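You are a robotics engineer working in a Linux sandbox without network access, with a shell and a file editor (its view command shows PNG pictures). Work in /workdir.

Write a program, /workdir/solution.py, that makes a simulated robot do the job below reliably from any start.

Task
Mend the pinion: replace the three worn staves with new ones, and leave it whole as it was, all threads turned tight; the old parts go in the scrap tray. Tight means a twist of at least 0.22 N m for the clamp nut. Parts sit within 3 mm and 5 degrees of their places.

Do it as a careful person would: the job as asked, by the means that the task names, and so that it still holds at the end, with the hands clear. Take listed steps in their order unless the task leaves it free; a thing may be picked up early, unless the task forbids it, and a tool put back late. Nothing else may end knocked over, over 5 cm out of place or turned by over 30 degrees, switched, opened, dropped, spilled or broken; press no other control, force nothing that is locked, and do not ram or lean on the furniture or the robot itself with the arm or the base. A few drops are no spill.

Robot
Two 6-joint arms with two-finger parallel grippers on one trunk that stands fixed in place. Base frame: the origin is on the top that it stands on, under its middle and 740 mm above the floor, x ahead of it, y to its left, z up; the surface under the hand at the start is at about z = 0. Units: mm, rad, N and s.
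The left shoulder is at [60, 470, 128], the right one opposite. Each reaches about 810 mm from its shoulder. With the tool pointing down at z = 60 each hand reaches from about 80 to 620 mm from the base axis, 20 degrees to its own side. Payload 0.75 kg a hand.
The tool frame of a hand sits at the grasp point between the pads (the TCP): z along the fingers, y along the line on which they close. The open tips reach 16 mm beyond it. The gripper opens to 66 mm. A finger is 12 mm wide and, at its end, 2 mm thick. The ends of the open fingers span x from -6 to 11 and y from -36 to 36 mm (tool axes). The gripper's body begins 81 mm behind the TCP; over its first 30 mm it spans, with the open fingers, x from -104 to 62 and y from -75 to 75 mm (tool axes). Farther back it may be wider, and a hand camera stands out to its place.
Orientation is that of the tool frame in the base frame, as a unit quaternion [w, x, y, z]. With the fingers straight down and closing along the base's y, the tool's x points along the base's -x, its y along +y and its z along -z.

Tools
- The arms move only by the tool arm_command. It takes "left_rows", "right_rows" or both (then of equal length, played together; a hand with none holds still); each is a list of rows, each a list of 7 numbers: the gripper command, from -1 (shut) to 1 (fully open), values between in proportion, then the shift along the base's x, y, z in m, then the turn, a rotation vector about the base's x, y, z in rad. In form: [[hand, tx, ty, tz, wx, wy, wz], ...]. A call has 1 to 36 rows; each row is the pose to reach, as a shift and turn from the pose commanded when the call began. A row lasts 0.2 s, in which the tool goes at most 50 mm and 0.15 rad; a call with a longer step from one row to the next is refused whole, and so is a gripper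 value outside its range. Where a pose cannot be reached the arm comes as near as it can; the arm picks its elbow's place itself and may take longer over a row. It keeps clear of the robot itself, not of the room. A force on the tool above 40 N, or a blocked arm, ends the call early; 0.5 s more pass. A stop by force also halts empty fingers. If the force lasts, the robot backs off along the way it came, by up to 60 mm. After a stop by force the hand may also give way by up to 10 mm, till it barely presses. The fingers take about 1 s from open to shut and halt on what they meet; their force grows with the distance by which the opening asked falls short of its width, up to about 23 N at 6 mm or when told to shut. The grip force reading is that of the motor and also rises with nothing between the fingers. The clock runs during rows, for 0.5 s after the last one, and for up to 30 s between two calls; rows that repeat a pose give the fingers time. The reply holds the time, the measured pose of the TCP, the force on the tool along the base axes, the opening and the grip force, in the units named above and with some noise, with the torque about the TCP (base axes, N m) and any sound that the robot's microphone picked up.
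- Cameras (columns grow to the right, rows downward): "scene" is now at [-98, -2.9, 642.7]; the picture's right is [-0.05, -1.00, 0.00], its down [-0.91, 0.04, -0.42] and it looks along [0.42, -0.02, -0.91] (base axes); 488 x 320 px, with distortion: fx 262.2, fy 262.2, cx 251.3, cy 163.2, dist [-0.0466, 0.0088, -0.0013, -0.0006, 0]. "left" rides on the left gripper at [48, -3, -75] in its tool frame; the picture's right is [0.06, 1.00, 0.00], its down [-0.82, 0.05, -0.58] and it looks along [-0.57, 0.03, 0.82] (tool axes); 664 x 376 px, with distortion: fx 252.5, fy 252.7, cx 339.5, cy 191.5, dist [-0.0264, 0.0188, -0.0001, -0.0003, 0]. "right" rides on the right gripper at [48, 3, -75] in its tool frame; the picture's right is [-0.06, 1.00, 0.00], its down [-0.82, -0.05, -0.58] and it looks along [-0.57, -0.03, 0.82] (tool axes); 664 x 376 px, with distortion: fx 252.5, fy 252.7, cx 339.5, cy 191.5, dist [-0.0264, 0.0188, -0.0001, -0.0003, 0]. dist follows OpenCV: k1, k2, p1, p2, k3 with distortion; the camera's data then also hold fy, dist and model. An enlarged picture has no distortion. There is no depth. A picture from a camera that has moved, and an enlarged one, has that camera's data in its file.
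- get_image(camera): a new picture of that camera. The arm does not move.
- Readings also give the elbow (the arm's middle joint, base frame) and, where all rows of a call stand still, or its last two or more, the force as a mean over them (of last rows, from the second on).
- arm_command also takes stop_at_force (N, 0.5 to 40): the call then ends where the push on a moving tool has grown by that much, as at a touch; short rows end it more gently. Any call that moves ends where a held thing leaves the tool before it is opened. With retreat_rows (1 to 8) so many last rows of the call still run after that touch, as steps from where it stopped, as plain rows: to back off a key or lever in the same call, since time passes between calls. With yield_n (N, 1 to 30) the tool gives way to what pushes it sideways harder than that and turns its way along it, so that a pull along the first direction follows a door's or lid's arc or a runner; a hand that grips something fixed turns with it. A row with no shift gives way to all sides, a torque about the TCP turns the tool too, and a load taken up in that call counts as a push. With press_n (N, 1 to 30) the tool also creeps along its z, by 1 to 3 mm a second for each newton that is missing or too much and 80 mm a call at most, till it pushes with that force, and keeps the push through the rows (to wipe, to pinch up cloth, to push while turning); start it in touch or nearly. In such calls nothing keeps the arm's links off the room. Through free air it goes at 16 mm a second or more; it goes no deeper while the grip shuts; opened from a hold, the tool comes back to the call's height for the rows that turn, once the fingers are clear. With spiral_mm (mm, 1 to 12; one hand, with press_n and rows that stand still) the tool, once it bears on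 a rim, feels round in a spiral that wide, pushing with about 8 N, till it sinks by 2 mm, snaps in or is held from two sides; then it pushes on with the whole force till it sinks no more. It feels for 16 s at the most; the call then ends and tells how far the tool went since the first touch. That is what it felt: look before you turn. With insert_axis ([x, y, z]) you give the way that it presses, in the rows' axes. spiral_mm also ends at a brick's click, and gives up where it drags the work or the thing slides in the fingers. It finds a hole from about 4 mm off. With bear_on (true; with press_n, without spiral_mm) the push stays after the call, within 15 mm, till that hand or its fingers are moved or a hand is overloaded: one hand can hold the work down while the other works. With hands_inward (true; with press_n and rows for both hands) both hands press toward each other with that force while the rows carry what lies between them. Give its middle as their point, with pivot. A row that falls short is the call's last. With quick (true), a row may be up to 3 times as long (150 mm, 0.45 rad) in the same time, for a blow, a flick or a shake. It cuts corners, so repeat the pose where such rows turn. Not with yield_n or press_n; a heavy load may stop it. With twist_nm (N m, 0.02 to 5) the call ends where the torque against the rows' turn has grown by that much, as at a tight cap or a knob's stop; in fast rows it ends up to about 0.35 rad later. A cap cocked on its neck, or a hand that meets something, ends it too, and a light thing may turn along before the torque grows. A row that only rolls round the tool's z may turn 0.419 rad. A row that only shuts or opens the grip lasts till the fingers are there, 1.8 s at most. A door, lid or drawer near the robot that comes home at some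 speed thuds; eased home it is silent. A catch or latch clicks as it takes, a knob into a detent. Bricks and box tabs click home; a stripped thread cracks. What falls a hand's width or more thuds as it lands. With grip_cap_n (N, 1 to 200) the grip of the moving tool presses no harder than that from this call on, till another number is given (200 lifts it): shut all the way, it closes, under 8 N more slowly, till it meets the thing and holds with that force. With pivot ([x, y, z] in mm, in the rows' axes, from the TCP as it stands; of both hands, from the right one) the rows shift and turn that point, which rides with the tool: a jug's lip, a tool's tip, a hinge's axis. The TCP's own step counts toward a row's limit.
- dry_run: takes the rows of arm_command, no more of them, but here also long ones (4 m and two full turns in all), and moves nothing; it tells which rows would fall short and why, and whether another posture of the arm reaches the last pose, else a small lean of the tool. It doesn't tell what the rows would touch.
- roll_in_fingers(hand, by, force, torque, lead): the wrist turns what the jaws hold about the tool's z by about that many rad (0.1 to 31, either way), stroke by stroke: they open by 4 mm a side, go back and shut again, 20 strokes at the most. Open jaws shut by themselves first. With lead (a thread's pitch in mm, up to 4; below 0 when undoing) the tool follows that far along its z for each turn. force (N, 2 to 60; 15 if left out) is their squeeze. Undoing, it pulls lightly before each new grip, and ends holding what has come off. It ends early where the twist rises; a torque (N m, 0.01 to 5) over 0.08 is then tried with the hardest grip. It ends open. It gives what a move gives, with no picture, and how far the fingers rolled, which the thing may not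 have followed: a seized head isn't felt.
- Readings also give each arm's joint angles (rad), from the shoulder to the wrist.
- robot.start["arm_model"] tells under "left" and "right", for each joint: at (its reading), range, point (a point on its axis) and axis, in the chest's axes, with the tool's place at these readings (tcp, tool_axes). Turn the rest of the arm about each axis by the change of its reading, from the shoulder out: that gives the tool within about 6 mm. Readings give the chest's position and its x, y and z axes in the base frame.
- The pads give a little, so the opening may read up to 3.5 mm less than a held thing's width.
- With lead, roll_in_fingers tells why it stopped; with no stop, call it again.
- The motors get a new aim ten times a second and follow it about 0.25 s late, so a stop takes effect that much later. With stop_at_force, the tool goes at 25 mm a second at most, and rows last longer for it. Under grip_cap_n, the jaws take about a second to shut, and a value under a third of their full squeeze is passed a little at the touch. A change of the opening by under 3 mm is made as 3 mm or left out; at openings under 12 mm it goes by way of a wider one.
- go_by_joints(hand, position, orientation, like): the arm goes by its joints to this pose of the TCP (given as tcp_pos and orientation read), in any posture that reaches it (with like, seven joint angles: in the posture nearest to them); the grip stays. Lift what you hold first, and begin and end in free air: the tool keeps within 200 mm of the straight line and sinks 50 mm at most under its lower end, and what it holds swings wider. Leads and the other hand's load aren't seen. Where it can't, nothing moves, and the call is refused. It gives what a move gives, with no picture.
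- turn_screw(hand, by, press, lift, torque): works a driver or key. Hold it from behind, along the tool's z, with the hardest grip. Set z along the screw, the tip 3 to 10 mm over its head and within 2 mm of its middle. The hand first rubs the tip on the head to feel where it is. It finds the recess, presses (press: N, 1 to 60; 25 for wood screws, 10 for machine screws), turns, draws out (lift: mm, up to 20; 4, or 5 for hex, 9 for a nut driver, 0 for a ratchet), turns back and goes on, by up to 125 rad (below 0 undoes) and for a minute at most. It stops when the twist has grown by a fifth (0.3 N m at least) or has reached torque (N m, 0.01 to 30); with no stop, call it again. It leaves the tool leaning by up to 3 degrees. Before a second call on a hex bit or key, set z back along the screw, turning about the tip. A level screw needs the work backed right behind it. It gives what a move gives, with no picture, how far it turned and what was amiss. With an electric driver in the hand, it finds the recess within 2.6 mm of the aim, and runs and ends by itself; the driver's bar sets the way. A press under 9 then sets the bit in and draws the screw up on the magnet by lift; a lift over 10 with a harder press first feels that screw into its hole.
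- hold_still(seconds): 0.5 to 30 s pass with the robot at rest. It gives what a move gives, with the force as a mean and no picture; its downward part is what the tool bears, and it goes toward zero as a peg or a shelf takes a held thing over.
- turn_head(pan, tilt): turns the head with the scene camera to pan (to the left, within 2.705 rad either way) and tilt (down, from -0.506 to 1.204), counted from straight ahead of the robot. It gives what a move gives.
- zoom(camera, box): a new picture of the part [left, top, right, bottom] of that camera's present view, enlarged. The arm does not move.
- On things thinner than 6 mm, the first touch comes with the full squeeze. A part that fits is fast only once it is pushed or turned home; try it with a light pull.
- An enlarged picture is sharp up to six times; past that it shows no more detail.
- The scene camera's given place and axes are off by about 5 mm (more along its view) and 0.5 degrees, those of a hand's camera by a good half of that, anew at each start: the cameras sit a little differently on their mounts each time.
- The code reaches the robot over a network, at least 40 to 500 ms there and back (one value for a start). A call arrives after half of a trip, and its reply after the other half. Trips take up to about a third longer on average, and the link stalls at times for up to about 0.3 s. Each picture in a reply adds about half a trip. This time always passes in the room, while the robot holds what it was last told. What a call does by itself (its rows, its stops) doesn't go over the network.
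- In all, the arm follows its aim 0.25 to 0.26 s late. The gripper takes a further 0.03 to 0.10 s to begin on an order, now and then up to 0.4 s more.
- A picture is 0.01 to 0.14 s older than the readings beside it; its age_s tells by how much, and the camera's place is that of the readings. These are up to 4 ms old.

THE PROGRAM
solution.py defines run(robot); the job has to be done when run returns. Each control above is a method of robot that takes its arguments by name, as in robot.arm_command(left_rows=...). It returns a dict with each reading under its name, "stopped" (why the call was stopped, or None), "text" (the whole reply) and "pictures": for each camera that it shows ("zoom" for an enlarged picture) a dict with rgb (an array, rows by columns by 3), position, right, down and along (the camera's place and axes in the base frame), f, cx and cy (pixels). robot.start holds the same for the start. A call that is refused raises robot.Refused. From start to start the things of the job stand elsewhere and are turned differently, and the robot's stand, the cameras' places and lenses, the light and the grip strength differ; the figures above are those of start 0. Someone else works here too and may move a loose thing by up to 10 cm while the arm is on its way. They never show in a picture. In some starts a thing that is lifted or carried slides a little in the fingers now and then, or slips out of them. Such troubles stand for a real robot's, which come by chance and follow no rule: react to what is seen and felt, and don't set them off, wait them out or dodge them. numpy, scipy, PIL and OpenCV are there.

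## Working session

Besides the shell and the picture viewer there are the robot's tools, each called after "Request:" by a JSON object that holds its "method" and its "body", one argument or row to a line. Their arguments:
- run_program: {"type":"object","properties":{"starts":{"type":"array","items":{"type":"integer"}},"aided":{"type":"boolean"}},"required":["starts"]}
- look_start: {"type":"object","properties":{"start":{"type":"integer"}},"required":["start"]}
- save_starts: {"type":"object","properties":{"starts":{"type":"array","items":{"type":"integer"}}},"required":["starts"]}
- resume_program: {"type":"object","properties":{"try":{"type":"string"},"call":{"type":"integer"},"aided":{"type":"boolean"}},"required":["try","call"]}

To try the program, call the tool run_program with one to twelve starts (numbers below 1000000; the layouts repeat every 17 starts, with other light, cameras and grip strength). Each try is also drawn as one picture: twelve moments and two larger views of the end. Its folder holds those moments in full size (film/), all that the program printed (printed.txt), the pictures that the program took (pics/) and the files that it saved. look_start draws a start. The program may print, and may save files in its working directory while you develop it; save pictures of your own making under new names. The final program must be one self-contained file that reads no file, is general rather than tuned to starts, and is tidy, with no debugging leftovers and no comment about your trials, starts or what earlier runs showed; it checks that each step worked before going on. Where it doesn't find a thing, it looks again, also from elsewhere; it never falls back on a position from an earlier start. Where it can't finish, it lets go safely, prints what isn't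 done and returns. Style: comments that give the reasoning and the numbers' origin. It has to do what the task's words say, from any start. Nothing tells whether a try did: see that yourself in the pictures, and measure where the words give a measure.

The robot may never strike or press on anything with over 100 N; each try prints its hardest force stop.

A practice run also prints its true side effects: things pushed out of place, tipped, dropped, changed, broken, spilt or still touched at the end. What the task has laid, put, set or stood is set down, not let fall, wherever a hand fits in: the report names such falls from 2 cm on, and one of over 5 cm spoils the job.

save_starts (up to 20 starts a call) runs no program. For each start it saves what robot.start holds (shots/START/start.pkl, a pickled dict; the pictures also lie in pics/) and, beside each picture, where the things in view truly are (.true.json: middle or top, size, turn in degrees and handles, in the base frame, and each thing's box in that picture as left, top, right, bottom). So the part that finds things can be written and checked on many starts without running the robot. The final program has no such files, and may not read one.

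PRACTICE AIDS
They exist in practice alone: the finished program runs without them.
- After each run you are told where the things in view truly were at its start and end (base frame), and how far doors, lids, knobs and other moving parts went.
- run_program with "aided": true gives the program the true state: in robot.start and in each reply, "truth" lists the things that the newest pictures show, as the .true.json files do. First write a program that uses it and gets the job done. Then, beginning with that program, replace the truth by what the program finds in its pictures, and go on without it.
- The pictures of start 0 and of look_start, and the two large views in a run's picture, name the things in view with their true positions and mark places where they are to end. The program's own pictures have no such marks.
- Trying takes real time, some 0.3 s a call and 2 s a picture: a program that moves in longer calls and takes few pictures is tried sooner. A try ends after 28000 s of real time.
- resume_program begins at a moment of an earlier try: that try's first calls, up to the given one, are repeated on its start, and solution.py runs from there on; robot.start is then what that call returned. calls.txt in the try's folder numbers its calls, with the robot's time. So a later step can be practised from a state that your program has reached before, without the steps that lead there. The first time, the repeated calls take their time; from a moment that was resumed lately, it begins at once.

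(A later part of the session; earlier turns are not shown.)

```bash
cd /workdir && cat dev/src/60_staves.py
```

```text
# ---------------------------------------------------------------------------------------------------------------
# The staves

STAVE_HOLD = 79.0                       # the pads' height above its lower tip; any lower and they meet its neighbours
STAVE_WIDTH, STAVE_OPENING = 18.4, 26.0             # the opening as read with a stave, and that to get round one
HOVER = 25.0                            # a stave is lined up this far above its seat
STANDING = [3, 3, 2, 0.01, 0.01, 0.001]             # the doubt about a stave that stands in a hole,
FALLEN = [4, 4, 5, 0.15, 0.15, 0.15]                # and about one that has left the fingers
STEEPEST = -1.15                        # a stave gripped with more lean than this can't be stood in the rack


def stave_grip(foot, axes, side, lean):
    """The hand's pose on a stave that has this lower tip and these axes; `side` and `lean` count in the stave's."""
    return with_point_at(foot + STAVE_HOLD * axes[:, 2], axes @ hand_axes(side, lean), PADS)


def lean_on(axis):
    """The hand's lean on a stave whose axis points that way in the tool frame."""
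    return np.arctan2(-axis[0], -axis[2])


def hide_posts(view, posts, pos, rot):
    for foot, radius, low, high in posts:
        view.hide(pos + np.vstack([ring(at_height(foot, z), radius + 1, 12) for z in (low, high)]) @ rot.T)


def stave_like(view, place):
    """From 0 to 1 for each pixel: less red than the bench, neither dark nor the rack's dull green, and narrow."""
    logs, clear = np.log(view.soft), view.clear > 0.5
    redness = logs[..., 0] - logs[..., 1]
    red, green, blue = (logs - np.median(logs[clear & (redness > np.median(redness[clear]))], 0)).transpose(2, 0, 1)
    # Against the bench a new stave has 0.13 to 0.45 more green than red, and a worn one 0.3; the rack is dimmer.
    like = np.clip((green - red - 0.08) / 0.1, 0, 1) * (red > np.where(1.6 * green - 0.6 * blue - red > 0.18, -0.05, -0.6))
    spot = cv2.getStructuringElement(cv2.MORPH_ELLIPSE, (int(40 * view.scale(place)),) * 2)
    return cv2.morphologyEx(cv2.GaussianBlur(like.astype(np.float32), (0, 0), 1), cv2.MORPH_TOPHAT, spot)


def loose_stave(views, place):
    """The Fit, about its middle, of a stave that lies any way within 100 mm of the place; None if there is none."""
    votes = [cv2.GaussianBlur((2.5 * stave_like(view, place) - 1.5) * view.clear, (0, 0), 4) for view in views]

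    def support(points):
        """1 for each view that has a stave's colour there, -1.5 for each that has another."""
        return sum(sample(vote, view.pixels(points)) for vote, view in zip(votes, views))
    steps, rises = np.arange(-100, 101, 4), (np.arange(300) + 0.5) / 300
    points = at_height(place, 0) + box(steps, steps, range(10, 110, 4))
    middles = points[np.argsort(-support(points))[:500]]
    axes = np.array([np.sqrt(1 - z * z) * heading(2.4 * i) + z * Z for i, z in enumerate(rises)])   # an even spiral
    scores, fits = support(middles[:, None, None] + axes[:, None] * np.linspace(-46, 46, 9)[:, None]).mean(2), []
    while scores.max() > 1.1 and len(fits) < 12:
        i, j = np.unravel_index(scores.argmax(), scores.shape)
        # A shoulder is easily taken for a tip, so each line is tried at three places along it.
        fits += [Fit(views, middle_shape, middles[i] + slide * axes[j], upright(axes[j]).T, FALLEN, 6)
                 for slide in (-7, 0, 7)]
        scores[np.ix_(np.linalg.norm(middles - middles[i], axis=1) < 10, np.abs(axes @ axes[j]) > 0.98)] = 0
    return max((fit for fit in fits if fit.share > SEEN), key=lambda fit: fit.count, default=None)


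class Stand:
    """Something with holes for staves. `filled` holds the numbers of those that are taken.

    In its own frame, `feet` are the places of the staves' lower tips, `edges` is its outline, `posts` are what else
    on it hides things, and `body` are points on its surface.
    """

    def __init__(self, name, feet, edges, posts, body):
        self.name, self.feet, self.edges, self.posts, self.body = name, feet, edges, posts, body
        self.filled = set(range(len(feet)))
        self.pos, self.rot = None, LEVEL

    def empty(self):
        return [] if self.pos is None else sorted(set(range(len(self.feet))) - self.filled)

    def foot(self, k, fit=None):
        return (fit or self).pos + (fit or self).rot @ self.feet[k]

    def staves(self, without=None):
        return [post for k in self.filled - {without} for post in stave_posts(self.feet[k])]

    def points(self, without=None):
        if self.pos is None:
            return np.zeros((0, 3))
        return self.pos + np.vstack([self.body] + [post_points([post]) for post in self.staves(without)]) @ self.rot.T

    def shape(self, eye):
        edges = np.vstack([self.edges] + [stave_edges(foot, eye) if k in self.filled else
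                                          arc_edge(foot + TENON_L * Z, HOLE_R - 0.1, -RED, 40)
                                          for k, foot in enumerate(self.feet)])
        return edges, in_shadow_of(self.posts + self.staves(), edges, eye)

    def see(self, view):
        fit = Fit([view], self.shape, self.pos, self.rot, [1.5, 1.5, 2, 0.01, 0.01, 0.02], 4)
        if fit.share < SEEN:
            raise Mishap(f'the {self.name} does not look as it should')
        return fit


def open_pinion(pos, rot):
    """The lower disc on its plate, with the square arbor, its taper and the stud."""
    body = np.vstack([post_points([(ORIGIN, 5.0, 150.0, STUD_Z), (ORIGIN, DISC_R + 1, 0.0, SEAT_Z)]),
                      box((-11, 0, 11), (-11, 0, 11), range(143, 40, -8)), box((-8.5, 0, 8.5), (-8.5, 0, 8.5), [150])])
    stand = Stand('opened pinion', [hole_place(k) + FOOT_Z * Z for k in range(8)],
                  arc_edge(SEAT_Z * Z, DISC_R, RED, 160), [(ORIGIN, 14.0, 0.0, 150.0), (ORIGIN, 5.0, 0.0, STUD_Z)], body)
    stand.pos, stand.rot = pos, rot
    return stand


def stave_rack():
    edges = oblong_edges(RACK_BAR, RACK_TOP_Z, ANY)
    return Stand('rack', [slot * RACK_PITCH * X + (RACK_TOP_Z - TENON_L) * Z for slot in (-1, 0, 1)], edges, [],
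                 edges[:, 0])


class Staves:
    """Carries the worn staves from the opened pinion to the tray, and new ones from the rack to the pinion."""

    def __init__(self, bench):
        self.bench = bench
        self.cage, self.rack = open_pinion(bench.centre, bench.axes), stave_rack()
        self.tray, self.sound, self.scrapped = None, None, 0        # its place and yaw; the holes with good staves
        self.carrier = None     # while a stave is under way, the arm that holds it or held it last

    def find_worn(self):
        """The worn staves are the three greyest, by red over blue on their tops, which no shadow changes."""
        centre = self.bench.centre
        arm = self.bench.nearest(centre)
        for side in self.bench.facing(arm, centre) + np.array([0, 1.0, -1.0]):
            view = self.bench.look_down(arm, centre + DISC_Z * Z, side, 190, 1.5)
            fit, warmth = self.cage.see(view), []
            for k in range(8):
                colours = view.colours(ring(self.cage.foot(k, fit) + (STAVE_L - TENON_L) * Z, 8))
                warmth.append(np.median(np.log(colours[:, 0] / colours[:, 2])) if len(colours) > 8 else np.nan)
            if np.isfinite(warmth).all() and np.argmax(np.diff(np.sort(warmth))) == 2:
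                self.sound = set(np.argsort(warmth)[3:].tolist())
                return
        raise Trouble('three worn staves could not be told from the others')

    # Gripping

    def best_grip(self, arm, grips, *points):
        """The pinion and the rack count with the staves that they have now, so their points are given."""
        points = np.vstack([self.bench.obstacles('pinion', 'rack'), *points])
        return arm.best_of(grips, Room(points, STAVE_OPENING, 2 * STAVE_R))

    def grip_in_cage(self, arm, k, leans=np.arange(-10, 7) * 0.05):
        """The fingers close along the ring, give or take 25 degrees, with the camera outside it."""
        foot = self.cage.foot(k)
        return self.best_grip(arm, [(abs(skew) + 2.5 * abs(lean),
                                     stave_grip(foot, LEVEL, bearing(foot - self.cage.pos) + skew, lean))
                                    for skew in np.arange(-4, 5) * 0.1 for lean in leans], self.cage.points(k))

    def grip_in_rack(self, arm, k, lean, changes=(0.0,)):
        """From any side, with that lean or at a cost with another."""
        foot = self.rack.foot(k)
        return self.best_grip(arm, [(0.5 * abs(skew) + 20 * abs(change),
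                                     stave_grip(foot, LEVEL, self.bench.facing(arm, foot) + skew, lean + change))
                                    for skew in np.arange(-12, 13) * 0.25 for change in changes],
                              self.rack.points(k), self.cage.points())

    def take(self, arm, grip, foot, axes=LEVEL, doubt=STANDING):
        """Grip the stave that is at about that pose, and lift it clear."""
        if grip is None:
            raise Mishap(f'the {arm.side} hand finds no room at a stave')
        pos, rot = grip
        arm.opening = STAVE_OPENING
        self.bench.use(arm).travel(pos + 35 * way_out(rot), rot, CLEAR_Z)
        fit = locate(arm.look(foot + 70 * axes[:, 2], 2), stave_shape, foot, axes, doubt, 8)
        if fit.share < SEEN:
            raise Mishap('the stave was not seen')
        pos = pos + fit.pos - foot + (fit.rot - axes)[:, 2] * STAVE_HOLD
        arm.place(pos + 32 * way_out(rot), rot, point=PADS)
        arm.lower(pos, rot)
        arm.seize(fit.pos, fit.rot, STAVE_WIDTH)
        self.carrier = arm

    def draw(self, arm, stand, k, grip):
        """Take a stave out of its hole."""
        self.take(arm, grip, stand.foot(k))
        stand.filled.discard(k)
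        arm.lift(HOVER, 3)

    @staticmethod
    def see_held(arm, view):
        """Find how the stave lies in the hand, and mask it in the view."""
        arm.see_held(view, stave_shape)
        hide_posts(view, stave_posts(ORIGIN), *arm.in_base(*arm.held))

    # Putting down

    def insert(self, arm, stand, k, rot):
        """Stand the held stave in a hole, with the hand's axes about `rot`."""
        arm.travel(*arm.holding_at(stand.foot(k) + (HOVER + 10) * Z, rot), CARRY_Z)     # 10 in case it has slid
        view, lean = arm.look(stand.foot(k) + 60 * Z, 1.7), lean_on(arm.held[1][:, 2])
        self.see_held(arm, view)
        if abs(lean_on(arm.held[1][:, 2]) - lean) > 0.1:
            raise Mishap('the stave has swivelled in the fingers, which calls for another approach')
        foot = stand.foot(k, stand.see(view))
        arm.place(*arm.holding_at(foot + (TENON_L + 7) * Z, rot), 0.7, arm.held[0], 6)
        for height in (3, -4):
            arm.glide(*arm.holding_at(foot + height * Z, rot), 2.5)
            if arm.lag()[2] > 3.5 - min(height, 0):
                arm.jiggle()
            if arm.lag()[2] > 4.5 - min(height, 0):
                raise Mishap(f'the stave does not go into its hole in the {stand.name}')
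        arm.ease()
        arm.see_held(arm.look(foot + 60 * Z, 1.7), stave_shape)
        if np.linalg.norm(arm.in_base(*arm.held)[0] - foot) > 6:
            raise Mishap(f'the stave has missed its hole in the {stand.name}')
        arm.fingers(STAVE_OPENING)
        arm.lift(35, 5)
        fit = locate(arm.look(foot + 70 * Z, 2), stave_shape, foot, LEVEL, [3, 3, 4, 0.05, 0.05, 0.001], 6)
        if fit.share < SEEN or np.linalg.norm(fit.pos - foot) > 4.5:
            raise Mishap(f'the stave does not stand in its hole in the {stand.name}')
        stand.filled.add(k)
        self.carrier = None

    def laying(self, arm, middle, side):
        """The poses that lay the held stave down along `side`, or None if the hand has no room for them.

        With the stave's tip on the floor the hand sinks in an arc about that, and the stave swivels between the pads
        until its middle is 10 mm from lying.
        """
        length, lean = np.linalg.norm(arm.held[0] - PADS), lean_on(arm.held[1][:, 2])
        tip, tilt = middle - heading(side) * 46 + 3 * Z, np.clip(-lean, 0.4, 1.45)
        poses = [with_point_at(tip + length * (np.cos(a) * Z + np.sin(a) * heading(side)), hand_axes(side, b), PADS)
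                 for a, b in np.linspace((tilt, lean + tilt), (max(tilt, 1.22), 0.15), 5)]
        room = Room(self.bench.obstacles())
        return poses if all(arm.reaches(*pose) and room.at(*pose) > 15 for pose in poses) else None

    @staticmethod
    def lay(arm, poses):
        pos, rot = poses[0]
        arm.travel(pos + 45 * Z, rot, 200)
        for pose in poses:
            arm.glide(*pose, 5)
        arm.fingers(32)
        arm.lift(50)

    # A stave that has left the fingers

    def see_fallen(self, place):
        """Look round a place for a stave that is neither in a known hole nor in the tray."""
        views = []
        for view in self.bench.look_round(at_height(place, 70 if gap(place, self.cage.pos) < DISC_R else 30)):
            for stand in (self.cage, self.rack):
                if stand.pos is not None:
                    hide_posts(view, stand.posts + stand.staves(), stand.pos, stand.rot)
            if self.tray:
                view.hide(self.tray[0] + box((-0.5, 0.5), (-0.5, 0.5), (0, 1)) * (*TRAY, TRAY_RIM_Z) @ turn(self.tray[1] * Z).T)
            views.append(view)
            # Only the pinion can hide a stave from three sides.
            if len(views) >= 3 and ((fit := loose_stave(views, place)) or gap(place, self.cage.pos) > 110):
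                return fit
        return loose_stave(views, place) if len(views) == 2 else None

    def find_fallen(self):
        """The middle and the axis of the stave that is under way; None if it is nowhere to be seen."""
        bench = self.bench
        if self.rack.pos is None:       # or the staves in it might be taken for the fallen one
            self.find_rack()
            self.see_rack(bench.nearest(self.rack.pos))
        for place in bench.likely_places('stave', self.carrier.left_at, bench.changes, block(88, 18, 14), 65, 10):
            if gap(bench.nearest(place).shoulder, place) < REACH and (fit := self.see_fallen(place)):
                return fit.pos, fit.rot[:, 2]
        return None

    def grip_fallen(self, arm, middle, axis, lean):
        """Near either end, with as little slant and as near to that lean as the things about it allow."""
        grips = []
        for up in (axis, -axis):
            for side in bearing(up) + np.arange(24) * np.pi / 12:
                for own in np.arange(-15, 4) * 0.1:
                    pos, rot = stave_grip(middle - STAVE_L / 2 * up, upright(up).T, side, own)
                    slant = tilt_of(-rot[:, 2])
                    # Close to the bench both fingertips must be level.
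                    if slant < SLANT + 0.05 and up[2] > -0.3 and (pos[2] > 25 or abs(rot[2, 1]) < 0.1):
                        grips.append((slant + 2 * abs(own - lean), (pos, rot)))
        return self.best_grip(arm, grips, self.cage.points(), self.rack.points())

    def pick_up(self, arm, lean, middle, axis):
        """Take up a fallen stave, with this arm if it can. One that has dropped into a hole is left there."""
        for stand in (self.cage, self.rack):
            for k in stand.empty():
                if abs(axis[2]) > 0.99 and np.linalg.norm(middle - stand.foot(k) - STAVE_L / 2 * Z) < 6:
                    stand.filled.add(k)
                    self.carrier = None
                    return
        for helper in sorted(self.bench.arms, key=lambda other: other is not arm):
            if grip := self.grip_fallen(helper, middle, axis, lean):
                up = axis * np.sign((grip[0] - middle) @ axis)
                self.take(helper, grip, middle - STAVE_L / 2 * up, upright(up).T, FALLEN)
                helper.lift(HOVER, 3)
                return
        raise Trouble('neither hand can get at a stave that has fallen')

    def hand_to(self, arm):
        """If the wrong hand has the stave, or has it badly, lay it on the bench for this arm to take anew."""
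        if self.carrier is arm and lean_on(arm.held[1][:, 2]) > STEEPEST and arm.unseen < 2:
            return
        for spot in self.bench.free_spots(arm, 55):
            side = self.bench.facing(arm, spot)
            if arm.reaches(spot + 40 * Z + 30 * heading(side), hand_axes(side, 0.55)):
                if poses := self.laying(self.carrier, spot, side) or self.laying(self.carrier, spot, side + np.pi):
                    self.lay(self.bench.use(self.carrier), poses)
                    raise Mishap('the stave had to be laid down')
        raise Trouble('there is no place to pass a stave from hand to hand')

    # Out

    def see_tray(self, arm):
        """Check that the tray is where it was, and find its exact place."""
        place, yaw = self.tray
        side = self.bench.facing(arm, place)        # from this far, all four sides of it show beyond the fingers
        view = self.bench.look_down(arm, place + TRAY_RIM_Z * Z - 45 * heading(side), side, 380, height=CARRY_Z)
        if arm.held:
            self.see_held(arm, view)
        fit = locate(view, tray_shape, place, turn(yaw * Z), [4, 4, 2, 0.01, 0.01, 0.1], 15, np.radians([-5, 0, 5]))
        if fit.share < 0.75:            # two of its four sides can be met by chance
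            self.tray = None
            raise Mishap('the tray is not where it was')
        self.tray = fit.pos, yaw_of(fit.rot)
        self.bench.note('tray', fit.pos, fit.rot)

    def into_tray(self, arm):
        """The poses for laying the held stave in the next of three lanes, which all run one way if they can."""
        (place, yaw), ways = self.tray, []
        # The wrist leans toward the robot rather than toward whatever stands behind the tray.
        for quarter in sorted(range(4), key=lambda i: np.cos(yaw + i * np.pi / 2) + 0.6 * (i % 2)):
            across = 45 * heading(yaw) if quarter % 2 else 31 * heading(yaw + np.pi / 2)
            ways.append([self.laying(arm, place + lane * across + TRAY_FLOOR_Z * Z, yaw + quarter * np.pi / 2)
                         for lane in (-1, 1, 0)])
        lanes = min(ways, key=lambda lanes: lanes.count(None))
        if lanes.count(None) == 3:
            raise Trouble('the hand finds no room over the tray')
        return lanes[self.scrapped] or next(poses for poses in lanes if poses)

    def scrap(self):
        """Bring one more worn stave into the tray."""
        self.tray = self.tray or self.bench.find_oblong('tray')
        arm = self.bench.nearest(self.tray[0])
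        if self.carrier and not self.carrier.held:
            if found := self.find_fallen():
                self.pick_up(arm, 0.0, *found)
            elif gap(self.carrier.left_at, self.tray[0]) < 170:     # let go by the tray and nowhere outside it
                self.carrier, self.scrapped = None, self.scrapped + 1
                return
            else:
                raise Trouble('a worn stave has slipped from the fingers and was not found')
        if not self.carrier:
            k = min(self.cage.filled - self.sound)
            self.draw(arm, self.cage, k, self.grip_in_cage(arm, k))
        self.hand_to(arm)
        self.see_tray(arm)
        self.lay(arm, self.into_tray(arm))
        self.see_tray(arm)              # held to the last and let go inside it, the stave can be nowhere else
        self.carrier, self.scrapped = None, self.scrapped + 1

    # In

    def find_rack(self):
        """Its yaw is kept near the last one, so that its holes keep their numbers."""
        self.rack.pos, yaw = self.bench.find_oblong('rack')
        self.rack.rot = turn(wrap(yaw - yaw_of(self.rack.rot), np.pi) * Z) @ self.rack.rot

    def see_rack(self, arm):
        rack = self.rack
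        side = self.bench.facing(arm, rack.pos)
        side += wrap(yaw_of(rack.rot) + np.pi / 2 - side, np.pi)        # its length across the picture
        view = self.bench.look_down(arm, rack.pos + 50 * Z - 20 * heading(side), side, 260, 1.5,
                                    CARRY_Z if arm.held else CLEAR_Z)
        if arm.held:
            self.see_held(arm, view)
        fit = locate(view, rack.shape, rack.pos, rack.rot, [3, 3, 3, 0.01, 0.01, 0.1], 20, np.radians([-5, 0, 5]))
        if fit.share < 0.68:            # shifted by one hole, over half of it would still fit
            rack.pos = None
            raise Mishap('the rack is not where it was')
        rack.pos, rack.rot = fit.pos, fit.rot
        self.bench.note('rack', fit.pos, fit.rot)

    def renew(self, count):
        """Bring the number of staves in the pinion up to `count`."""
        if self.rack.pos is None:
            self.find_rack()
        arm, k = self.bench.nearest(self.rack.pos), min(self.cage.empty())
        if not (grip := self.grip_in_cage(arm, k)):
            raise Trouble(f'the {arm.side} hand finds no room at a hole')
        lean = lean_on(grip[1][2])
        if self.carrier and not self.carrier.held:
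            if not (found := self.find_fallen()):
                raise Trouble('a new stave has slipped from the fingers and was not found')
            self.pick_up(arm, lean, *found)
            if len(self.cage.filled) == count:
                return
        if not self.carrier:
            self.see_rack(arm)
            slot = min(self.rack.filled)
            self.draw(arm, self.rack, slot, self.grip_in_rack(arm, slot, lean, np.arange(-4, 5) * 0.05))
        self.hand_to(arm)
        lean = lean_on(arm.held[1][:, 2])
        if grip := self.grip_in_cage(arm, k, lean + np.array([-0.04, 0, 0.04])):
            self.insert(arm, self.cage, k, grip[1])
            return
        self.see_rack(arm)
        for slot in self.rack.empty():
            if grip := self.grip_in_rack(arm, slot, lean):
                self.insert(arm, self.rack, slot, grip[1])
                raise Mishap('the stave had to be stood in the rack for a better grip')
        raise Trouble('a new stave is held so that it can be stood nowhere')
```

```bash
cd /workdir && cat dev/debug.py; cat dev/y1.py; cat dev/vw.py; ls runs/032_start27; grep -n '' runs/032_start27/say.txt | sed -n '1,400p' | awk 'NR>=95' | cut -c1-220 | head -220
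```

```text
# ---- development only ----
import pickle, traceback, base64
np.set_printoptions(linewidth=220, suppress=True, precision=2)
PNG = True; TXT = []; VIEWS = []; CLOCK = [0, 0]
def say(*a): TXT.append(f'[{CLOCK[0]} {CLOCK[1]:.0f}s] ' + ' '.join(f'{x:.2f}' if isinstance(x, (float, np.floating)) else str(x) for x in a))
def keep(tag, view, **extra):
    ok, png = cv2.imencode('.png', view.rgb.astype(np.uint8)) if PNG else cv2.imencode('.jpg', view.rgb.astype(np.uint8), [1, 93])
    VIEWS.append(dict(tag=tag, call=CLOCK[0], png=png, eye=view.eye, rot=view.rot, focal=view.focal, centre=view.centre, dist=view.dist,
                      clear=np.packbits(view.clear > .5), **extra))
def dump():
    pickle.dump(VIEWS, open('views.pkl', 'wb')); open('say.txt', 'w').write('\n'.join(TXT) + '\n')
class Spy:
    def __init__(s, robot): s._r = robot; s.start = robot.start; s.Refused = robot.Refused; s.truth = robot.start.get('truth')
    def __getattr__(s, name):
        if name.startswith('_'): raise AttributeError(name)
        def call(**k):
            r = getattr(s._r, name)(**k); CLOCK[0] += 1; CLOCK[1] = r.get('clock', CLOCK[1])
            if 'truth' in r: s.truth = r['truth']
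            if r.get('stopped'): say('STOPPED', name, r['stopped'])
            odd = [l for l in r['text'].split('\n') if not any(l.startswith(p) for p in ('clock', 'left_', 'right_', 'chest', 'head', 'left joints', 'right joints', 'taken')) and 'it has an f' not in l]
            if odd: say('TEXT', name, odd)
            return r
        return call
def truth(robot, name): return [t for t in robot.truth if t['name'] == name]
def tell(tag, a):
    p, R = a.target()
    say(tag, a.side[0], 'pos', a.pos, 'defl', a.pos - p, np.degrees(rotvec(a.rot @ R.T)), 'w', a.width, 'f', np.array(a.reply[a.side + '_force']), 't', a.torque, 'j7', a.joints[5])
def scene_zoom(robot, point, zoom=5, tag='scene'):
    v = View(robot.get_image(camera='scene')['pictures']['scene']) if not hasattr(scene_zoom, 'v') else scene_zoom.v
    scene_zoom.v = v
    z = View(robot.zoom(camera='scene', box=v.box(point, zoom))['pictures']['zoom']); keep(tag, z); return z
def state_save(name, obj):
    class P(pickle.Pickler):
        def persistent_id(s, o): return 'robot' if isinstance(o, Spy) else ('cls:' + o.__name__ if isinstance(o, type) and globals().get(o.__name__) is o and o.__module__ == View.__module__ else None)
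        def reducer_override(s, o):
            if type(o).__module__ == View.__module__ and not isinstance(o, (type, Spy)) and hasattr(o, '__dict__') and not callable(o):
                return (object.__new__, (type(o),), o.__dict__)
            return NotImplemented
    P(open(f'state_{name}_{CLOCK[0]}.pkl', 'wb')).dump(obj); say('CHECKPOINT', name)
def state_load(robot, path):
    class U(pickle.Unpickler):
        def persistent_load(s, i): return robot if i == 'robot' else globals()[i[4:]]
    import io, zlib
    return U(io.BytesIO(zlib.decompress(base64.b64decode(STATE)))).load()

import sys as _sys, time as _time
def _caller(d=2):
    f = _sys._getframe(d)
    while f.f_code.co_name.startswith(('<', '_')) and f.f_back: f = f.f_back
    return f.f_code.co_name + '<' + f.f_back.f_code.co_name
def _report(view, shape, fit, pos, rot, who):
    if shape is leaflet_shape: return say('LEAFLET', fit.pos, f'{fit.share:.2f}')
    say('FIT', who, fit.pos, 'moved', fit.pos - pos, np.degrees(rotvec(fit.rot @ rot.T)), f'share {fit.share:.2f} n {fit.count}')
    if VIEWS and VIEWS[-1].get('id') == id(view.rgb) and VIEWS[-1]['call'] == CLOCK[0] and np.allclose(VIEWS[-1]['eye'], view.eye):
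        VIEWS[-1]['pts'] = np.vstack([VIEWS[-1]['pts'], posed(view, shape, fit.pos, fit.rot)[:, 0]])
    else: keep(who.split('<')[0], view, pts=posed(view, shape, fit.pos, fit.rot)[:, 0], id=id(view.rgb), prior=(pos, rot), fit=(fit.pos, fit.rot))
_locate = locate; _inside = [0]
def locate(view, shape, pos, rot, *a, **k):
    _inside[0] += 1
    try: fit = _locate(view, shape, pos, rot, *a, **k)
    finally: _inside[0] -= 1
    _report(view, shape, fit, pos, rot, _caller()); return fit
_fit = Fit.__init__
def _init(self, view, shape, pos, rot, *a, **k):
    _fit(self, view, shape, pos, rot, *a, **k)
    if not _inside[0]:
        for v in view: _report(v, shape, self, pos, rot, _caller())
Fit.__init__ = _init
def _trace(cls, name, after):
    f = getattr(cls, name)
    def _g(self, *a, **k):
        c0 = CLOCK[0]; r = f(self, *a, **k); after(self, a, k, r, CLOCK[0] - c0, _caller()); return r
    _g.__name__ = name
    setattr(cls, name, _g)
def _arm(name):
    def _after(a, args, k, r, n, who):
        if who.split('<')[0] in ('lift', 'lower', 'place', 'touch', 'twist', 'travel', 'ease'): return
        say(f'  {a.side[0]}.{name}', *[x for x in args[:1] if np.ndim(x) == 0], f'({n})', who.split('<')[0], 'pos', a.pos.round(1), 'lag', a.lag().round(1), 'w', a.width, f'tz {a.torque[2]:.2f}', '' if r is None else r)
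    _trace(Arm, name, _after)
for _n in ('place', 'lift', 'lower', 'glide', 'roll', 'twist', 'touch', 'fingers', 'jiggle', 'travel', 'ease', 'creep'): _arm(_n)
_trace(Arm, 'calibrate', lambda a, args, k, r, n, who: say('CAL', a.side, r, np.degrees(a.zeros), a.shift, a.eye))
_trace(Arm, 'best_of', lambda s, args, k, r, n, who: say('GRIP', who, s.side, *(['None'] if r is None else [r[0], 'side', np.degrees(yaw_of(r[1])), 'lean', np.degrees(lean_on(r[1][2])), 'room', args[1].at(*r)])))
_trace(Bench, 'free_spots', lambda s, args, k, r, n, who: say('SPOTS', len(r), r[:1]))
_trace(Bench, 'find_oblong', lambda s, args, k, r, n, who: say('OBLONG', args[0], r[0], np.degrees(r[1])))

_mishap = Trouble.__init__
def _tinit(self, *a): Exception.__init__(self, *a); say('!!', type(self).__name__, *a, _caller())
Trouble.__init__ = _tinit
_attempt = attempt
def attempt(bench, step, *d):
    say('==', step.__name__, *d, f'real {_time.time() - _T0:.0f}')
    OBJ[type(step.__self__).__name__] = step.__self__
    if CHECK and not (bench.out and bench.out.held): state_save(step.__name__ + ''.join(map(str, d)), (bench, OBJ.get('Clamp'), OBJ.get('Staves')))
    return _attempt(bench, step, *d)
_T0 = _time.time(); OBJ = {}; CHECK = True
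_trace(Arm, 'see_held', lambda a, args, k, r, n, who: say('HELD', a.held[0], np.degrees(rotvec(upright(-a.held[1][:, 2])))))
#_trace(Arm, 'seize', lambda a, args, k, r, n, who: say('SEIZED', a.held[0], np.degrees(rotvec(upright(-a.held[1][:, 2])))))

_over = Bench.overviews
def _overviews(self):
    for v in _over(self):
        keep('overview', v); yield v
Bench.overviews = _overviews
def main(robot):
    _run(robot)
import sys, glob, pickle
sys.path.insert(0, '/workdir/dev')
from sol import *
np.set_printoptions(linewidth=200, suppress=True, precision=2)
def last(k=-1): return sorted(glob.glob('/workdir/runs/*'))[k]
def views(run=None):
    out = []
    for d in pickle.load(open((run or last()) + '/views.pkl', 'rb')):
        rgb = cv2.imdecode(d['png'], 1)
        v = View(dict(rgb=rgb, position=d['eye'], right=d['rot'][:, 0], down=d['rot'][:, 1], along=d['rot'][:, 2], f=d['focal'][0], fy=d['focal'][1], cx=d['centre'][0], cy=d['centre'][1], dist=d['dist']))
        v.clear = np.unpackbits(d['clear'])[:rgb.shape[0] * rgb.shape[1]].reshape(rgb.shape[:2]).astype(np.float32)
        v.tag = d['tag']; v.d = d; out.append(v)
    return out
def show(v, pts=None, scale=1, gamma=.8, mask=True, col=(0, 255, 0), label=True):
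    im = (255 * (v.rgb / 255) ** gamma).astype(np.uint8)
    if mask:
        e = cv2.morphologyEx((v.clear > .5).astype(np.uint8), cv2.MORPH_GRADIENT, np.ones((2, 2))) > 0; im[e] = (0, 160, 255)
    im = cv2.resize(im, None, fx=scale, fy=scale, interpolation=cv2.INTER_CUBIC if scale > 1 else cv2.INTER_AREA)
    if pts is not None:
        if pts.ndim == 3: pts = pts[:, 0]
        for u in v.pixels(pts):
            if np.all(np.abs(u) < 5000): cv2.circle(im, tuple(int(((x + .5) * scale - .5) * 16) for x in u), 12, col, -1, cv2.LINE_AA, 4)
    if label and hasattr(v, 'tag'): cv2.putText(im, f"{v.tag} {v.d['call']}", (4, 14), 0, .5, (255, 255, 255), 1, cv2.LINE_AA)
    return im
def sheet(ims, cols=2, out='/workdir/pics/m.png'):
    H = max(i.shape[0] for i in ims); W = max(i.shape[1] for i in ims); rows = -(-len(ims) // cols)
    M = np.zeros((rows * H, min(cols, len(ims)) * W, 3), np.uint8)
    for k, i in enumerate(ims): M[k // cols * H:k // cols * H + i.shape[0], k % cols * W:k % cols * W + i.shape[1]] = i
    cv2.imwrite(out, M[..., ::-1])
def load_state(path):
    import sol
    class U(pickle.Unpickler):
        def persistent_load(s, i): return None if i == 'robot' else getattr(sol, i[4:])
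    return U(open(path, 'rb')).load()
if __name__ == '__main__':
    # vw.py run cols scale tagprefix...
    run = last() if sys.argv[1] == '-' else sys.argv[1]
    V = [v for v in views(run) if len(sys.argv) < 5 or any(v.tag.startswith(t) or str(v.d['call']) == t for t in sys.argv[4:])]
    sheet([show(v, v.d.get('pts'), float(sys.argv[3])) for v in V], int(sys.argv[2])); print([(v.tag, v.d['call']) for v in V])
calls.txt
film
film.png
pics
printed.txt
say.txt
solution.py
state_disc_off_146.pkl
state_find_worn_171.pkl
state_nut_off_28.pkl
state_scrap_173.pkl
state_scrap_196.pkl
views.pkl
95:[89 237s] SPOTS 320 [array([400., 144.,   0.])]
96:[90 244s]   l.travel (1) look_down pos [205.6  41.1 224.7] lag [-1.6  0.3 -1. ] w 66.00 tz -0.06 
97:[91 244s] FIT see_nut<find_nut [201.44  44.35 171.62] moved [-0.15  0.09  0.05] [-0.39 -0.8  24.99] share 0.73 n 233
98:[92 248s]   l.travel (1) come_down pos [201.4  42.5 212.4] lag [-0.3 -1.3  1.7] w 66.00 tz 0.12 
99:[94 252s]   l.place (2) come_down pos [202.4  43.6 209.6] lag [ 0.3 -0.   0.4] w 66.00 tz 0.01 
100:[95 255s]   l.lower (1) come_down pos [202.3  43.8 180.7] lag [0.6 0.  0.1] w 66.00 tz 0.01 
101:[96 258s]   l.fingers 0 (1) seize pos [201.9  43.7 180.7] lag [ 0.2 -0.   0.1] w 53.30 tz 0.01 
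102:[98 265s]   l.twist 2.48 (2) comes_along pos [202.   44.1 181.2] lag [ 0.4 -0.9  0.5] w 53.30 tz -0.04 
103:[99 268s]   l.lift 6.04 (1) comes_along pos [201.9  44.3 181.7] lag [ 0.3 -0.7 -4.9] w 53.30 tz -0.04 
104:[100 270s]   l.lift -4.93 (1) comes_along pos [201.8  44.3 181.8] lag [ 0.2 -0.8  0.1] w 53.30 tz 0.06 
105:[101 272s]   l.fingers 66.00 (1) comes_along pos [202.1  43.5 181.4] lag [ 0.2 -2.2  1.1] w 66.00 tz -0.02 
106:[102 278s]   l.travel (1) look_down pos [207.7  41.3 226.4] lag [0.7 0.4 0.6] w 66.00 tz -0.05 
107:[103 278s] FIT see_nut<find_nut [201.6   44.39 172.14] moved [0.17 0.04 0.52] [ -1.06   0.78 167.13] share 0.68 n 226
108:[104 283s]   l.travel (1) come_down pos [201.7  43.6 213.4] lag [ 0.3 -0.1  2.3] w 66.00 tz 0.02 
109:[106 288s]   l.place (2) come_down pos [201.9  43.  209.9] lag [ 0.2 -0.3  0.3] w 66.00 tz -0.01 
110:[107 290s]   l.lower (1) come_down pos [201.9  42.5 182.5] lag [ 0.5 -1.2  1.4] w 66.00 tz 0.02 
111:[108 293s]   l.fingers 0 (1) seize pos [201.5  42.5 182.5] lag [ 0.  -1.2  1.4] w 53.30 tz -0.04 
112:[110 302s]   l.twist 3.15 (2) comes_along pos [202.1  45.3 183.3] lag [0.3 0.2 2.1] w 53.30 tz -0.12 
113:[111 304s]   l.lift 7.61 (1) comes_along pos [202.   45.7 186.6] lag [ 0.3  0.7 -2.2] w 53.30 tz 0.01 
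114:[112 306s] STOPPED arm_command stopped in row 5 (left hand): the held thing left the tool; the commanded pose is now the measured one
115:[112 306s] TEXT arm_command ['stopped in row 5 (left hand): the held thing left the tool; the commanded pose is now the measured one']
116:[112 306s] !! Mishap the left arm was stopped: stopped in row 5 (left hand): the held thing left the tool; the commanded pose is now the measured one play<follow
117:[114 310s]   l.fingers 26.00 (1) come_clear pos [202.6  41.6 208.9] lag [ 0.1 -0.8 11.1] w 26.00 tz -0.04 
118:[115 313s]   l.glide (1) come_clear pos [201.6  44.3 238.8] lag [-0.8  1.9 10.9] w 26.00 tz -0.03 
119:[118 321s]   l.travel (3) look_down pos [207.3  42.1 227.8] lag [0.1 1.2 1.5] w 26.00 tz -0.04 
120:[119 321s] FIT see_nut<find_nut [201.44  44.38 173.04] moved [-0.16 -0.02  0.9 ] [ -1.16   0.67 167.75] share 0.69 n 229
121:[120 326s]   l.travel (1) use pos [290.  400.2 320.2] lag [-0.   0.2  0.2] w 26.00 tz 0.03 
122:[121 326s] LEAFLET [ 508.49 -200.01    4.29] 0.99
123:[121 326s] SPOTS 313 [array([ 76., 228.,   0.])]
124:[122 326s] LEAFLET [ 508.41 -200.05    4.27] 0.99
125:[122 326s] SPOTS 323 [array([400., 132.,   0.])]
126:[123 333s]   l.travel (1) look_down pos [203.7  41.  230.2] lag [-3.4  0.1  3. ] w 26.00 tz -0.02 
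127:[124 333s] FIT see_nut<find_nut [201.18  44.64 173.2 ] moved [-0.26  0.27  0.16] [ -1.13   0.18 167.43] share 0.71 n 238
128:[125 339s]   l.travel (1) come_down pos [200.8  45.5 213.7] lag [-0.3  1.5  1.5] w 66.00 tz -0.03 
129:[126 341s]   l.place (1) come_down pos [201.2  43.5 211.2] lag [0. 0. 0.] w 66.00 tz -0.04 
130:[127 344s]   l.lower (1) come_down pos [201.   45.5 181. ] lag [-0.1  1.5 -1.2] w 66.00 tz -0.04 
131:[128 347s]   l.fingers 0 (1) seize pos [202.2  46.  181.2] lag [ 1.2  2.1 -1. ] w 53.30 tz -0.08 
132:[130 356s]   l.twist 3.14 (2) comes_along pos [201.3  42.3 182.1] lag [-0.1 -3.  -0.1] w 53.30 tz 0.02 
133:[131 358s]   l.lift 5.41 (1) comes_along pos [200.7  44.2 187.1] lag [-0.6 -1.1 -0.5] w 53.30 tz 0.04 
134:[132 360s]   l.lift 25 (1) nut_off pos [199.7  46.4 211.8] lag [-1.7  1.1 -0.8] w 53.30 tz 0.04 
135:[132 360s] GRIP set_down<nut_off left [398.43 132.33  20.01] side 166.71 lean -0.37 room 34.06
136:[133 367s]   l.travel (1) set_down pos [397.8 134.7  50.1] lag [-0.6  2.3  0.1] w 53.30 tz 0.00 
137:[134 369s]   l.place (1) set_down pos [398.6 132.5  48.7] lag [0. 0. 0.] w 53.30 tz 0.06 
138:[135 371s]   l.lower (1) set_down pos [397.9 132.6  36. ] lag [-0.5  0.3  1. ] w 53.30 tz 0.04 
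139:[144 387s]   l.touch 35 (9) set_down pos [397.6 133.3  22. ] lag [-0.8  1.   2.5] w 53.30 tz 0.00 True
140:[145 389s]   l.fingers 66.00 (1) set_down pos [397.6 133.4  22. ] lag [-0.1  0.7  2.1] w 66.00 tz 0.02 
141:[146 391s]   l.lift 40 (1) set_down pos [398.4 132.   59.8] lag [ 0.7 -0.7 -0.1] w 66.00 tz 0.03 
142:[146 391s] == disc_off real 270
143:[146 391s] CHECKPOINT disc_off
144:[147 397s]   l.travel (1) use pos [290.7 400.4 320.7] lag [0.7 0.4 0.7] w 66.00 tz -0.06 
145:[148 397s] LEAFLET [ 508.41 -200.06    4.28] 0.99
146:[148 397s] SPOTS 240 [array([ 76., 228.,   0.])]
147:[149 403s]   l.travel (1) look_down pos [191.   53.  238.6] lag [ 0.1  2.3 -4.5] w 66.00 tz -0.03 
148:[150 403s] FIT see_disc<find_disc [201.18  44.29 113.64] moved [-0.49  0.14 -0.36] [-0.01 -0.02 -0.16] share 0.92 n 303
149:[150 403s] GRIP pick_up<take_disc left [204.19  42.53 149.64] side 149.84 lean 0.02 room 73.11
150:[151 407s]   l.travel (1) come_down pos [203.3  44.2 178.6] lag [-0.9  1.6 -1. ] w 66.00 tz 0.01 
151:[152 409s]   l.place (1) come_down pos [204.3  42.6 177.4] lag [0. 0. 0.] w 66.00 tz -0.03 
152:[153 412s]   l.lower (1) come_down pos [203.6  43.3 149.6] lag [-0.6  0.8  0. ] w 66.00 tz 0.00 
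153:[154 414s]   l.fingers 0 (1) seize pos [203.5  43.5 149.6] lag [-0.7  1.   0. ] w 41.00 tz 0.01 
154:[155 417s]   l.lift 20 (1) pick_up pos [203.7  42.6 167.5] lag [-0.5  0.1 -2.2] w 41.00 tz -0.01 
155:[156 420s]   l.lift 47.54 (1) take_disc pos [202.5  44.4 215.2] lag [-1.7  1.8 -2. ] w 41.00 tz 0.03 
156:[156 420s] GRIP set_down<disc_off left [ 77.62 226.25  36.01] side 133.91 lean -0.16 room 39.61
157:[157 426s]   l.travel (1) set_down pos [ 76.1 226.1  67.2] lag [-1.5 -0.1  1.2] w 41.00 tz 0.10 
158:[158 428s]   l.place (1) set_down pos [ 76.8 227.3  64.5] lag [0. 0. 0.] w 41.00 tz 0.08 
159:[159 430s]   l.lower (1) set_down pos [ 78.6 225.9  52.1] lag [ 0.9 -0.3  1.1] w 41.00 tz -0.02 
160:[169 448s]   l.touch 35 (10) set_down pos [ 78.9 227.1  35.3] lag [1.2 0.8 1.8] w 41.00 tz -0.10 True
161:[170 450s]   l.fingers 66.00 (1) set_down pos [ 78.8 226.6  35.4] lag [0.5 1.9 0.3] w 66.00 tz -0.07 
162:[171 452s]   l.lift 40 (1) set_down pos [ 78.3 224.2  76.8] lag [ 0.  -0.5  1.7] w 66.00 tz -0.05 
163:[171 452s] == find_worn real 312
164:[171 452s] CHECKPOINT find_worn
165:[172 457s]   l.travel (1) look_down pos [190.3  54.1 227.5] lag [-0.6  3.4 -0.7] w 66.00 tz 0.02 
166:[173 457s] FIT see<find_worn [201.57  44.19  -0.25] moved [-0.09  0.05 -0.25] [ 0.06 -0.   -0.  ] share 0.85 n 798
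167:[173 457s] == scrap real 315
168:[173 457s] CHECKPOINT scrap
169:[174 463s]   l.travel (1) use pos [287.5 400.6 323.6] lag [-2.5  0.6  3.6] w 66.00 tz 0.07 
170:[175 463s] LEAFLET [ 508.34 -200.07    4.26] 0.99
171:[175 463s] OBLONG tray [ 205. -216.    0.] 75.00
172:[175 463s] GRIP best_grip<grip_in_cage right [201.76  89.12 114.15] side 89.88 lean -11.46 room 1.14
173:[176 471s]   r.travel (1) take pos [200.2  92.2 150.4] lag [-1.6  3.1  1.3] w 26.00 tz -0.02 
174:[177 471s] FIT take<draw [201.39  94.38  27.09] moved [-0.39  0.23 -0.91] [ 0.11 -0.32 -0.  ] share 0.87 n 97
175:[181 480s]   r.place (4) take pos [201.7  88.5 144.6] lag [ 0.3 -0.3 -0.2] w 26.00 tz 0.04 
176:[182 483s]   r.lower (1) take pos [200.6  87.9 115.5] lag [-0.4 -1.3  2.2] w 26.00 tz 0.09 
177:[183 485s]   r.fingers 0 (1) seize pos [200.5  88.3 115.9] lag [-0.4 -0.9  2.7] w 18.70 tz 0.01 
178:[184 488s]   r.lift 25.00 (1) draw pos [201.8  89.1 140.7] lag [ 0.8 -0.1  2.4] w 18.70 tz -0.04 
179:[185 490s] TEXT arm_command ['right hand out of reach, approached as far as the arm can: row 5 (row 5: the arm is stretched; short by 11.0 mm and 0.017 rad)']
180:[185 490s]   r.travel (1) look_down pos [201.7  88.8 252.8] lag [ 24.8 315.1 -85.8] w 18.70 tz 0.03 
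181:[186 490s] FIT see_held<_g [3.41 0.27 8.7 ] moved [ 1.62  0.41 -5.05] [ 0.25 -0.86  0.07] share 0.91 n 77
182:[186 490s] HELD [-12.37  -0.09  88.8 ] [ 0.19 11.83  0.  ]
183:[186 490s] FIT see_tray<scrap [ 201.43 -210.89   -0.44] moved [-3.57  5.11 -0.44] [-0.71  0.23  1.52] share 0.94 n 87
184:[187 492s] TEXT arm_command ['right hand out of reach, approached as far as the arm can: row 6 (row 6: joint 6 at its end (1 is at the shoulder); short by 11.0 mm and 0.052 rad)']
185:[187 492s]   r.travel (1) lay pos [215.4  73.4 200.7] lag [  9.1 331.8  64.7] w 18.70 tz 0.21 
186:[188 496s]   r.glide (1) lay pos [211.9  69.1 164.2] lag [  5.5 327.4  73.3] w 18.70 tz 0.21 
187:[189 497s] TEXT arm_command ['right hand out of reach, approached as far as the arm can: row 2 (row 2: joint 6 at its end (1 is at the shoulder); short by 7.0 mm and 0.017 rad)']
188:[189 497s]   r.glide (1) lay pos [210.7  69.5 162.1] lag [ 18.6 324.4  79.3] w 18.70 tz 0.27 
189:[190 498s] TEXT arm_command ['right hand out of reach, approached as far as the arm can: row 4 (row 4: joint 6 at its end (1 is at the shoulder); short by 7.0 mm and 0.017 rad)']
190:[190 498s]   r.glide (1) lay pos [204.8  68.6 149.3] lag [ 25.1 320.5  77.5] w 18.70 tz 0.33 
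191:[191 500s]   r.glide (1) lay pos [198.6  70.9 138.9] lag [ 28.9 320.4  80.5] w 18.70 tz 0.32 
192:[192 502s] TEXT arm_command ['right hand out of reach, approached as far as the arm can: row 2 (row 2: joint 6 at its end (1 is at the shoulder); short by 5.0 mm and 0.017 rad)']
193:[192 502s]   r.glide (1) lay pos [199.   72.  137.6] lag [ 36.4 319.9  94.3] w 18.90 tz 0.36 
194:[193 503s]   r.fingers 32 (1) lay pos [192.3  73.6 136.5] lag [ 31.  324.8  94.8] w 32.00 tz 0.38 
195:[194 506s]   r.lift 50 (1) lay pos [190.7  68.7 173.1] lag [ 29.4 320.   81.3] w 31.90 tz 0.15 
196:[195 507s] TEXT arm_command ['right hand out of reach, approached as far as the arm can: row 5 (row 5: joint 6 at its end (1 is at the shoulder); short by 12.0 mm and 0.0 rad)']
197:[195 507s]   r.travel (1) look_down pos [188.5  70.2 282.6] lag [ 14.9 291.9 -55.6] w 31.90 tz -0.07 
198:[196 507s] FIT see_tray<scrap [ 201.51 -211.35    0.75] moved [ 0.08 -0.45  1.19] [-0.43 -0.2   0.34] share 1.00 n 73
199:[196 507s] == scrap real 350
200:[196 507s] CHECKPOINT scrap
201:[196 507s] GRIP best_grip<grip_in_cage right [154.76  44.25 115.16] side 179.88 lean 2.86 room 2.56
202:[197 510s] TEXT arm_command ['right hand out of reach, approached as far as the arm can: row 4 (row 4: joint 6 at its end (1 is at the shoulder); short by 28.0 mm and 0.035 rad)']
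203:[197 510s]   r.travel (1) take pos [189.1  70.9 281. ] lag [ 34.3  26.7 130.9] w 25.70 tz 0.06 
204:[198 510s] FIT take<draw [152.06  44.62  28.29] moved [0.39 0.37 0.29] [ 0.1  -0.09 -0.  ] share 0.80 n 45
205:[202 523s]   r.place (4) take pos [148.9  37.7 152.2] lag [-2.5 -2.7  2. ] w 25.70 tz 0.05 
206:[203 526s] !! Mishap something is in the way of the right hand lower<_g
207:[205 530s]   r.fingers 33.90 (1) come_clear pos [146.9  31.5 129.6] lag [ -8.1 -13.   14.2] w 33.90 tz 0.05 
208:[206 532s]   r.glide (1) come_clear pos [151.3  43.9 158.2] lag [-3.7 -0.6 12.7] w 33.90 tz 0.05 
209:[206 532s] GRIP best_grip<grip_in_cage right [154.76  44.25 115.16] side 179.88 lean 2.86 room 2.56
210:[207 534s] TEXT arm_command ['right hand out of reach, approached as far as the arm can: row 3 (row 3: the arm is stretched; short by 21.0 mm and 0.017 rad)']
211:[207 534s]   r.travel (1) take pos [157.2  70.6 199.4] lag [ 2.5 26.3 49.3] w 25.90 tz 0.08 
212:[208 534s] FIT take<draw [151.39  44.32  26.72] moved [-0.27  0.06 -1.28] [ 0.25 -0.11 -0.  ] share 0.88 n 98
213:[212 545s]   r.place (4) take pos [148.8  48.5 143.9] lag [-2.2  1.8 -0.8] w 25.90 tz -0.01 
214:[213 548s]   r.lower (1) take pos [149.3  31.3 110.2] lag [ -5.  -12.7  -3.7] w 26.70 tz -0.10 
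215:[214 550s]   r.fingers 0 (1) seize pos [148.5  32.9 111.9] lag [ -5.8 -11.1  -2. ] w 20.20 tz -0.05 
216:[215 553s]   r.lift 25.00 (1) draw pos [154.1  46.  140.5] lag [-0.2  2.1  1.6] w 18.50 tz 0.09 
217:[216 554s] TEXT arm_command ['right hand out of reach, approached as far as the arm can: row 3 (row 3: the arm is stretched; short by 17.0 mm and 0.017 rad)']
218:[216 554s]   r.travel (1) look_down pos [163.3  79.2 182.6] lag [ -10.3  301.3 -156.8] w 18.50 tz 0.10 
219:[217 554s] FIT see_held<_g [ 8.03 -0.57  6.8 ] moved [ 3.98 -0.49 -7.17] [-1.33 -2.04  0.19] share 0.83 n 60
220:[217 554s] HELD [ 1.82  1.21 83.9 ] [1.25 0.01 0.  ]
221:[217 554s] FIT see_tray<scrap [ 200.5  -212.53   -1.  ] moved [-1.01 -1.18 -1.75] [ 0.26  0.45 -0.76] share 0.74 n 39
222:[217 554s] !! Mishap the tray is not where it was see_tray<scrap
223:[219 557s] TEXT arm_command ['right hand out of reach, approached as far as the arm can: row 1 (row 1: the arm is stretched; short by 8.0 mm and 0.0 rad)']
224:[219 557s]   r.glide (1) come_clear pos [163.1  79.3 182.8] lag [ -10.5  301.4 -186.5] w 18.50 tz 0.10 
225:[220 561s]   r.travel (1) use pos [ 260.1 -135.7  123.1] lag [ -29.9  264.3 -196.9] w 18.50 tz 0.09 
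226:[221 561s] LEAFLET [ 508.24 -199.87    4.4 ] 0.86
227:[221 561s] OBLONG tray [ 202. -219.    0.] 80.00
228:[222 566s]   r.travel (1) look_down pos [154.9  56.4 148.3] lag [ -19.   285.8 -190.3] w 18.50 tz -0.01 
229:[223 566s] FIT see_held<_g [4.23 0.09 3.38] moved [  0.23   0.17 -10.59] [-0.04  0.7  -0.05] share 0.59 n 41
230:[223 566s] FIT see_held<_g [-10.07   0.21  21.9 ] moved [-14.06   0.29   7.92] [  1.09 -22.73   0.21] share 0.54 n 50
231:[223 566s] HELD [ 3.48  1.34 79.3 ] [ 1.29 -0.69  0.  ]
232:[223 566s] FIT see_tray<scrap [ 201.6  -211.38   -1.02] moved [-0.4   7.62 -1.02] [ 0.08  0.24 -3.76] share 0.63 n 19
233:[223 566s] !! Mishap the tray is not where it was see_tray<scrap
234:[225 571s]   r.glide (1) come_clear pos [161.2  75.8 174.3] lag [ -12.8  305.2 -194.3] w 18.50 tz 0.05 
235:[226 575s]   r.travel (1) use pos [ 259.9 -134.5  126.6] lag [ -30.1  265.5 -193.4] w 18.50 tz 0.01 
236:[227 575s] LEAFLET [ 508.01 -199.73    4.48] 0.84
237:[227 575s] OBLONG tray [ 205. -219.    0.] 80.00
238:[228 580s]   r.travel (1) look_down pos [156.5  54.6 150.3] lag [ -20.4  283.7 -188.3] w 18.50 tz 0.00 
239:[229 580s] FIT see_held<_g [ 7.04  0.61 30.46] moved [ 3.04  0.7  16.48] [ 0.32 -0.13 -0.01] share 0.40 n 37
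240:[229 580s] FIT see_held<_g [-13.44  -0.48  27.35] moved [-17.43  -0.39  13.37] [  1.16 -21.53   0.2 ] share 0.44 n 42
241:[229 580s] !! Mishap the part does not show in the hand see_held<_g
242:[231 585s]   r.glide (1) come_clear pos [162.2  73.8 182.7] lag [ -14.6  303.  -185.9] w 18.50 tz 0.07 
243:[232 588s]   r.travel (1) look_down pos [159.9  53.8 141.6] lag [ -17.  283. -197.] w 18.50 tz -0.08 
244:[233 588s] FIT see_held<_g [-14.76   0.19  32.59] moved [-18.79   0.19  18.62] [ 0.6  -0.58  0.01] share 0.43 n 40
245:[233 588s] FIT see_held<_g [-13.22  -0.55  26.32] moved [-17.26  -0.55  12.35] [  0.96 -22.46   0.18] share 0.40 n 38
246:[233 588s] !! Mishap the part does not show in the hand see_held<_g
247:[235 592s]   r.glide (1) come_clear pos [163.2  75.2 171.5] lag [ -13.6  304.4 -197.2] w 18.50 tz 0.07 
248:[236 596s]   r.travel (1) use pos [ 256.2 -132.8  125.8] lag [ -33.8  267.2 -194.2] w 18.30 tz 0.00 
249:[237 596s] LEAFLET [ 508.12 -199.7     4.51] 0.82
250:[237 596s] SPOTS 19 [array([ 304., -396.,    0.])]
251:[238 601s] STOPPED arm_command stopped in row 15 (right hand): the force on the tool passed its limit at 52 N (the readings are from after the stop); the commanded pose is now the measured one
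252:[238 601s] TEXT arm_command ['stops so far: 1, the hardest at 52 N', 'stopped in row 15 (right hand): the force on the tool passed its limit at 52 N (the readings are from after the stop); the commanded pose is now t
253:[238 601s] !! Mishap the right arm was stopped: stopped in row 15 (right hand): the force on the tool passed its limit at 52 N (the readings are from after the stop); the commanded pose is now the measured one play<f
254:[239 602s] TEXT hold_still ['stops so far: 1, the hardest at 52 N']
255:[239 602s] !! Mishap the right arm cannot reach [266. -62. 223.] line<glide
256:[240 610s] TEXT arm_command ['stops so far: 1, the hardest at 52 N']
257:[241 613s] TEXT arm_command ['right hand out of reach, approached as far as the arm can: row 11 (row 11: joint 6 at its end (1 is at the shoulder); short by 2.0 mm and 0.122 rad)', 'stops so far: 1, the hardest at 52
258:[242 615s] TEXT hold_still ['stops so far: 1, the hardest at 52 N']
259:[243 618s] TEXT arm_command ['stops so far: 1, the hardest at 52 N']
260:[243 618s]   r.glide (1) come_clear pos [215.2 -87.4  79.7] lag [ -50.6  -25.5 -225.3] w 18.30 tz 0.04 
261:[244 619s] TEXT arm_command ['stops so far: 1, the hardest at 52 N']
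```

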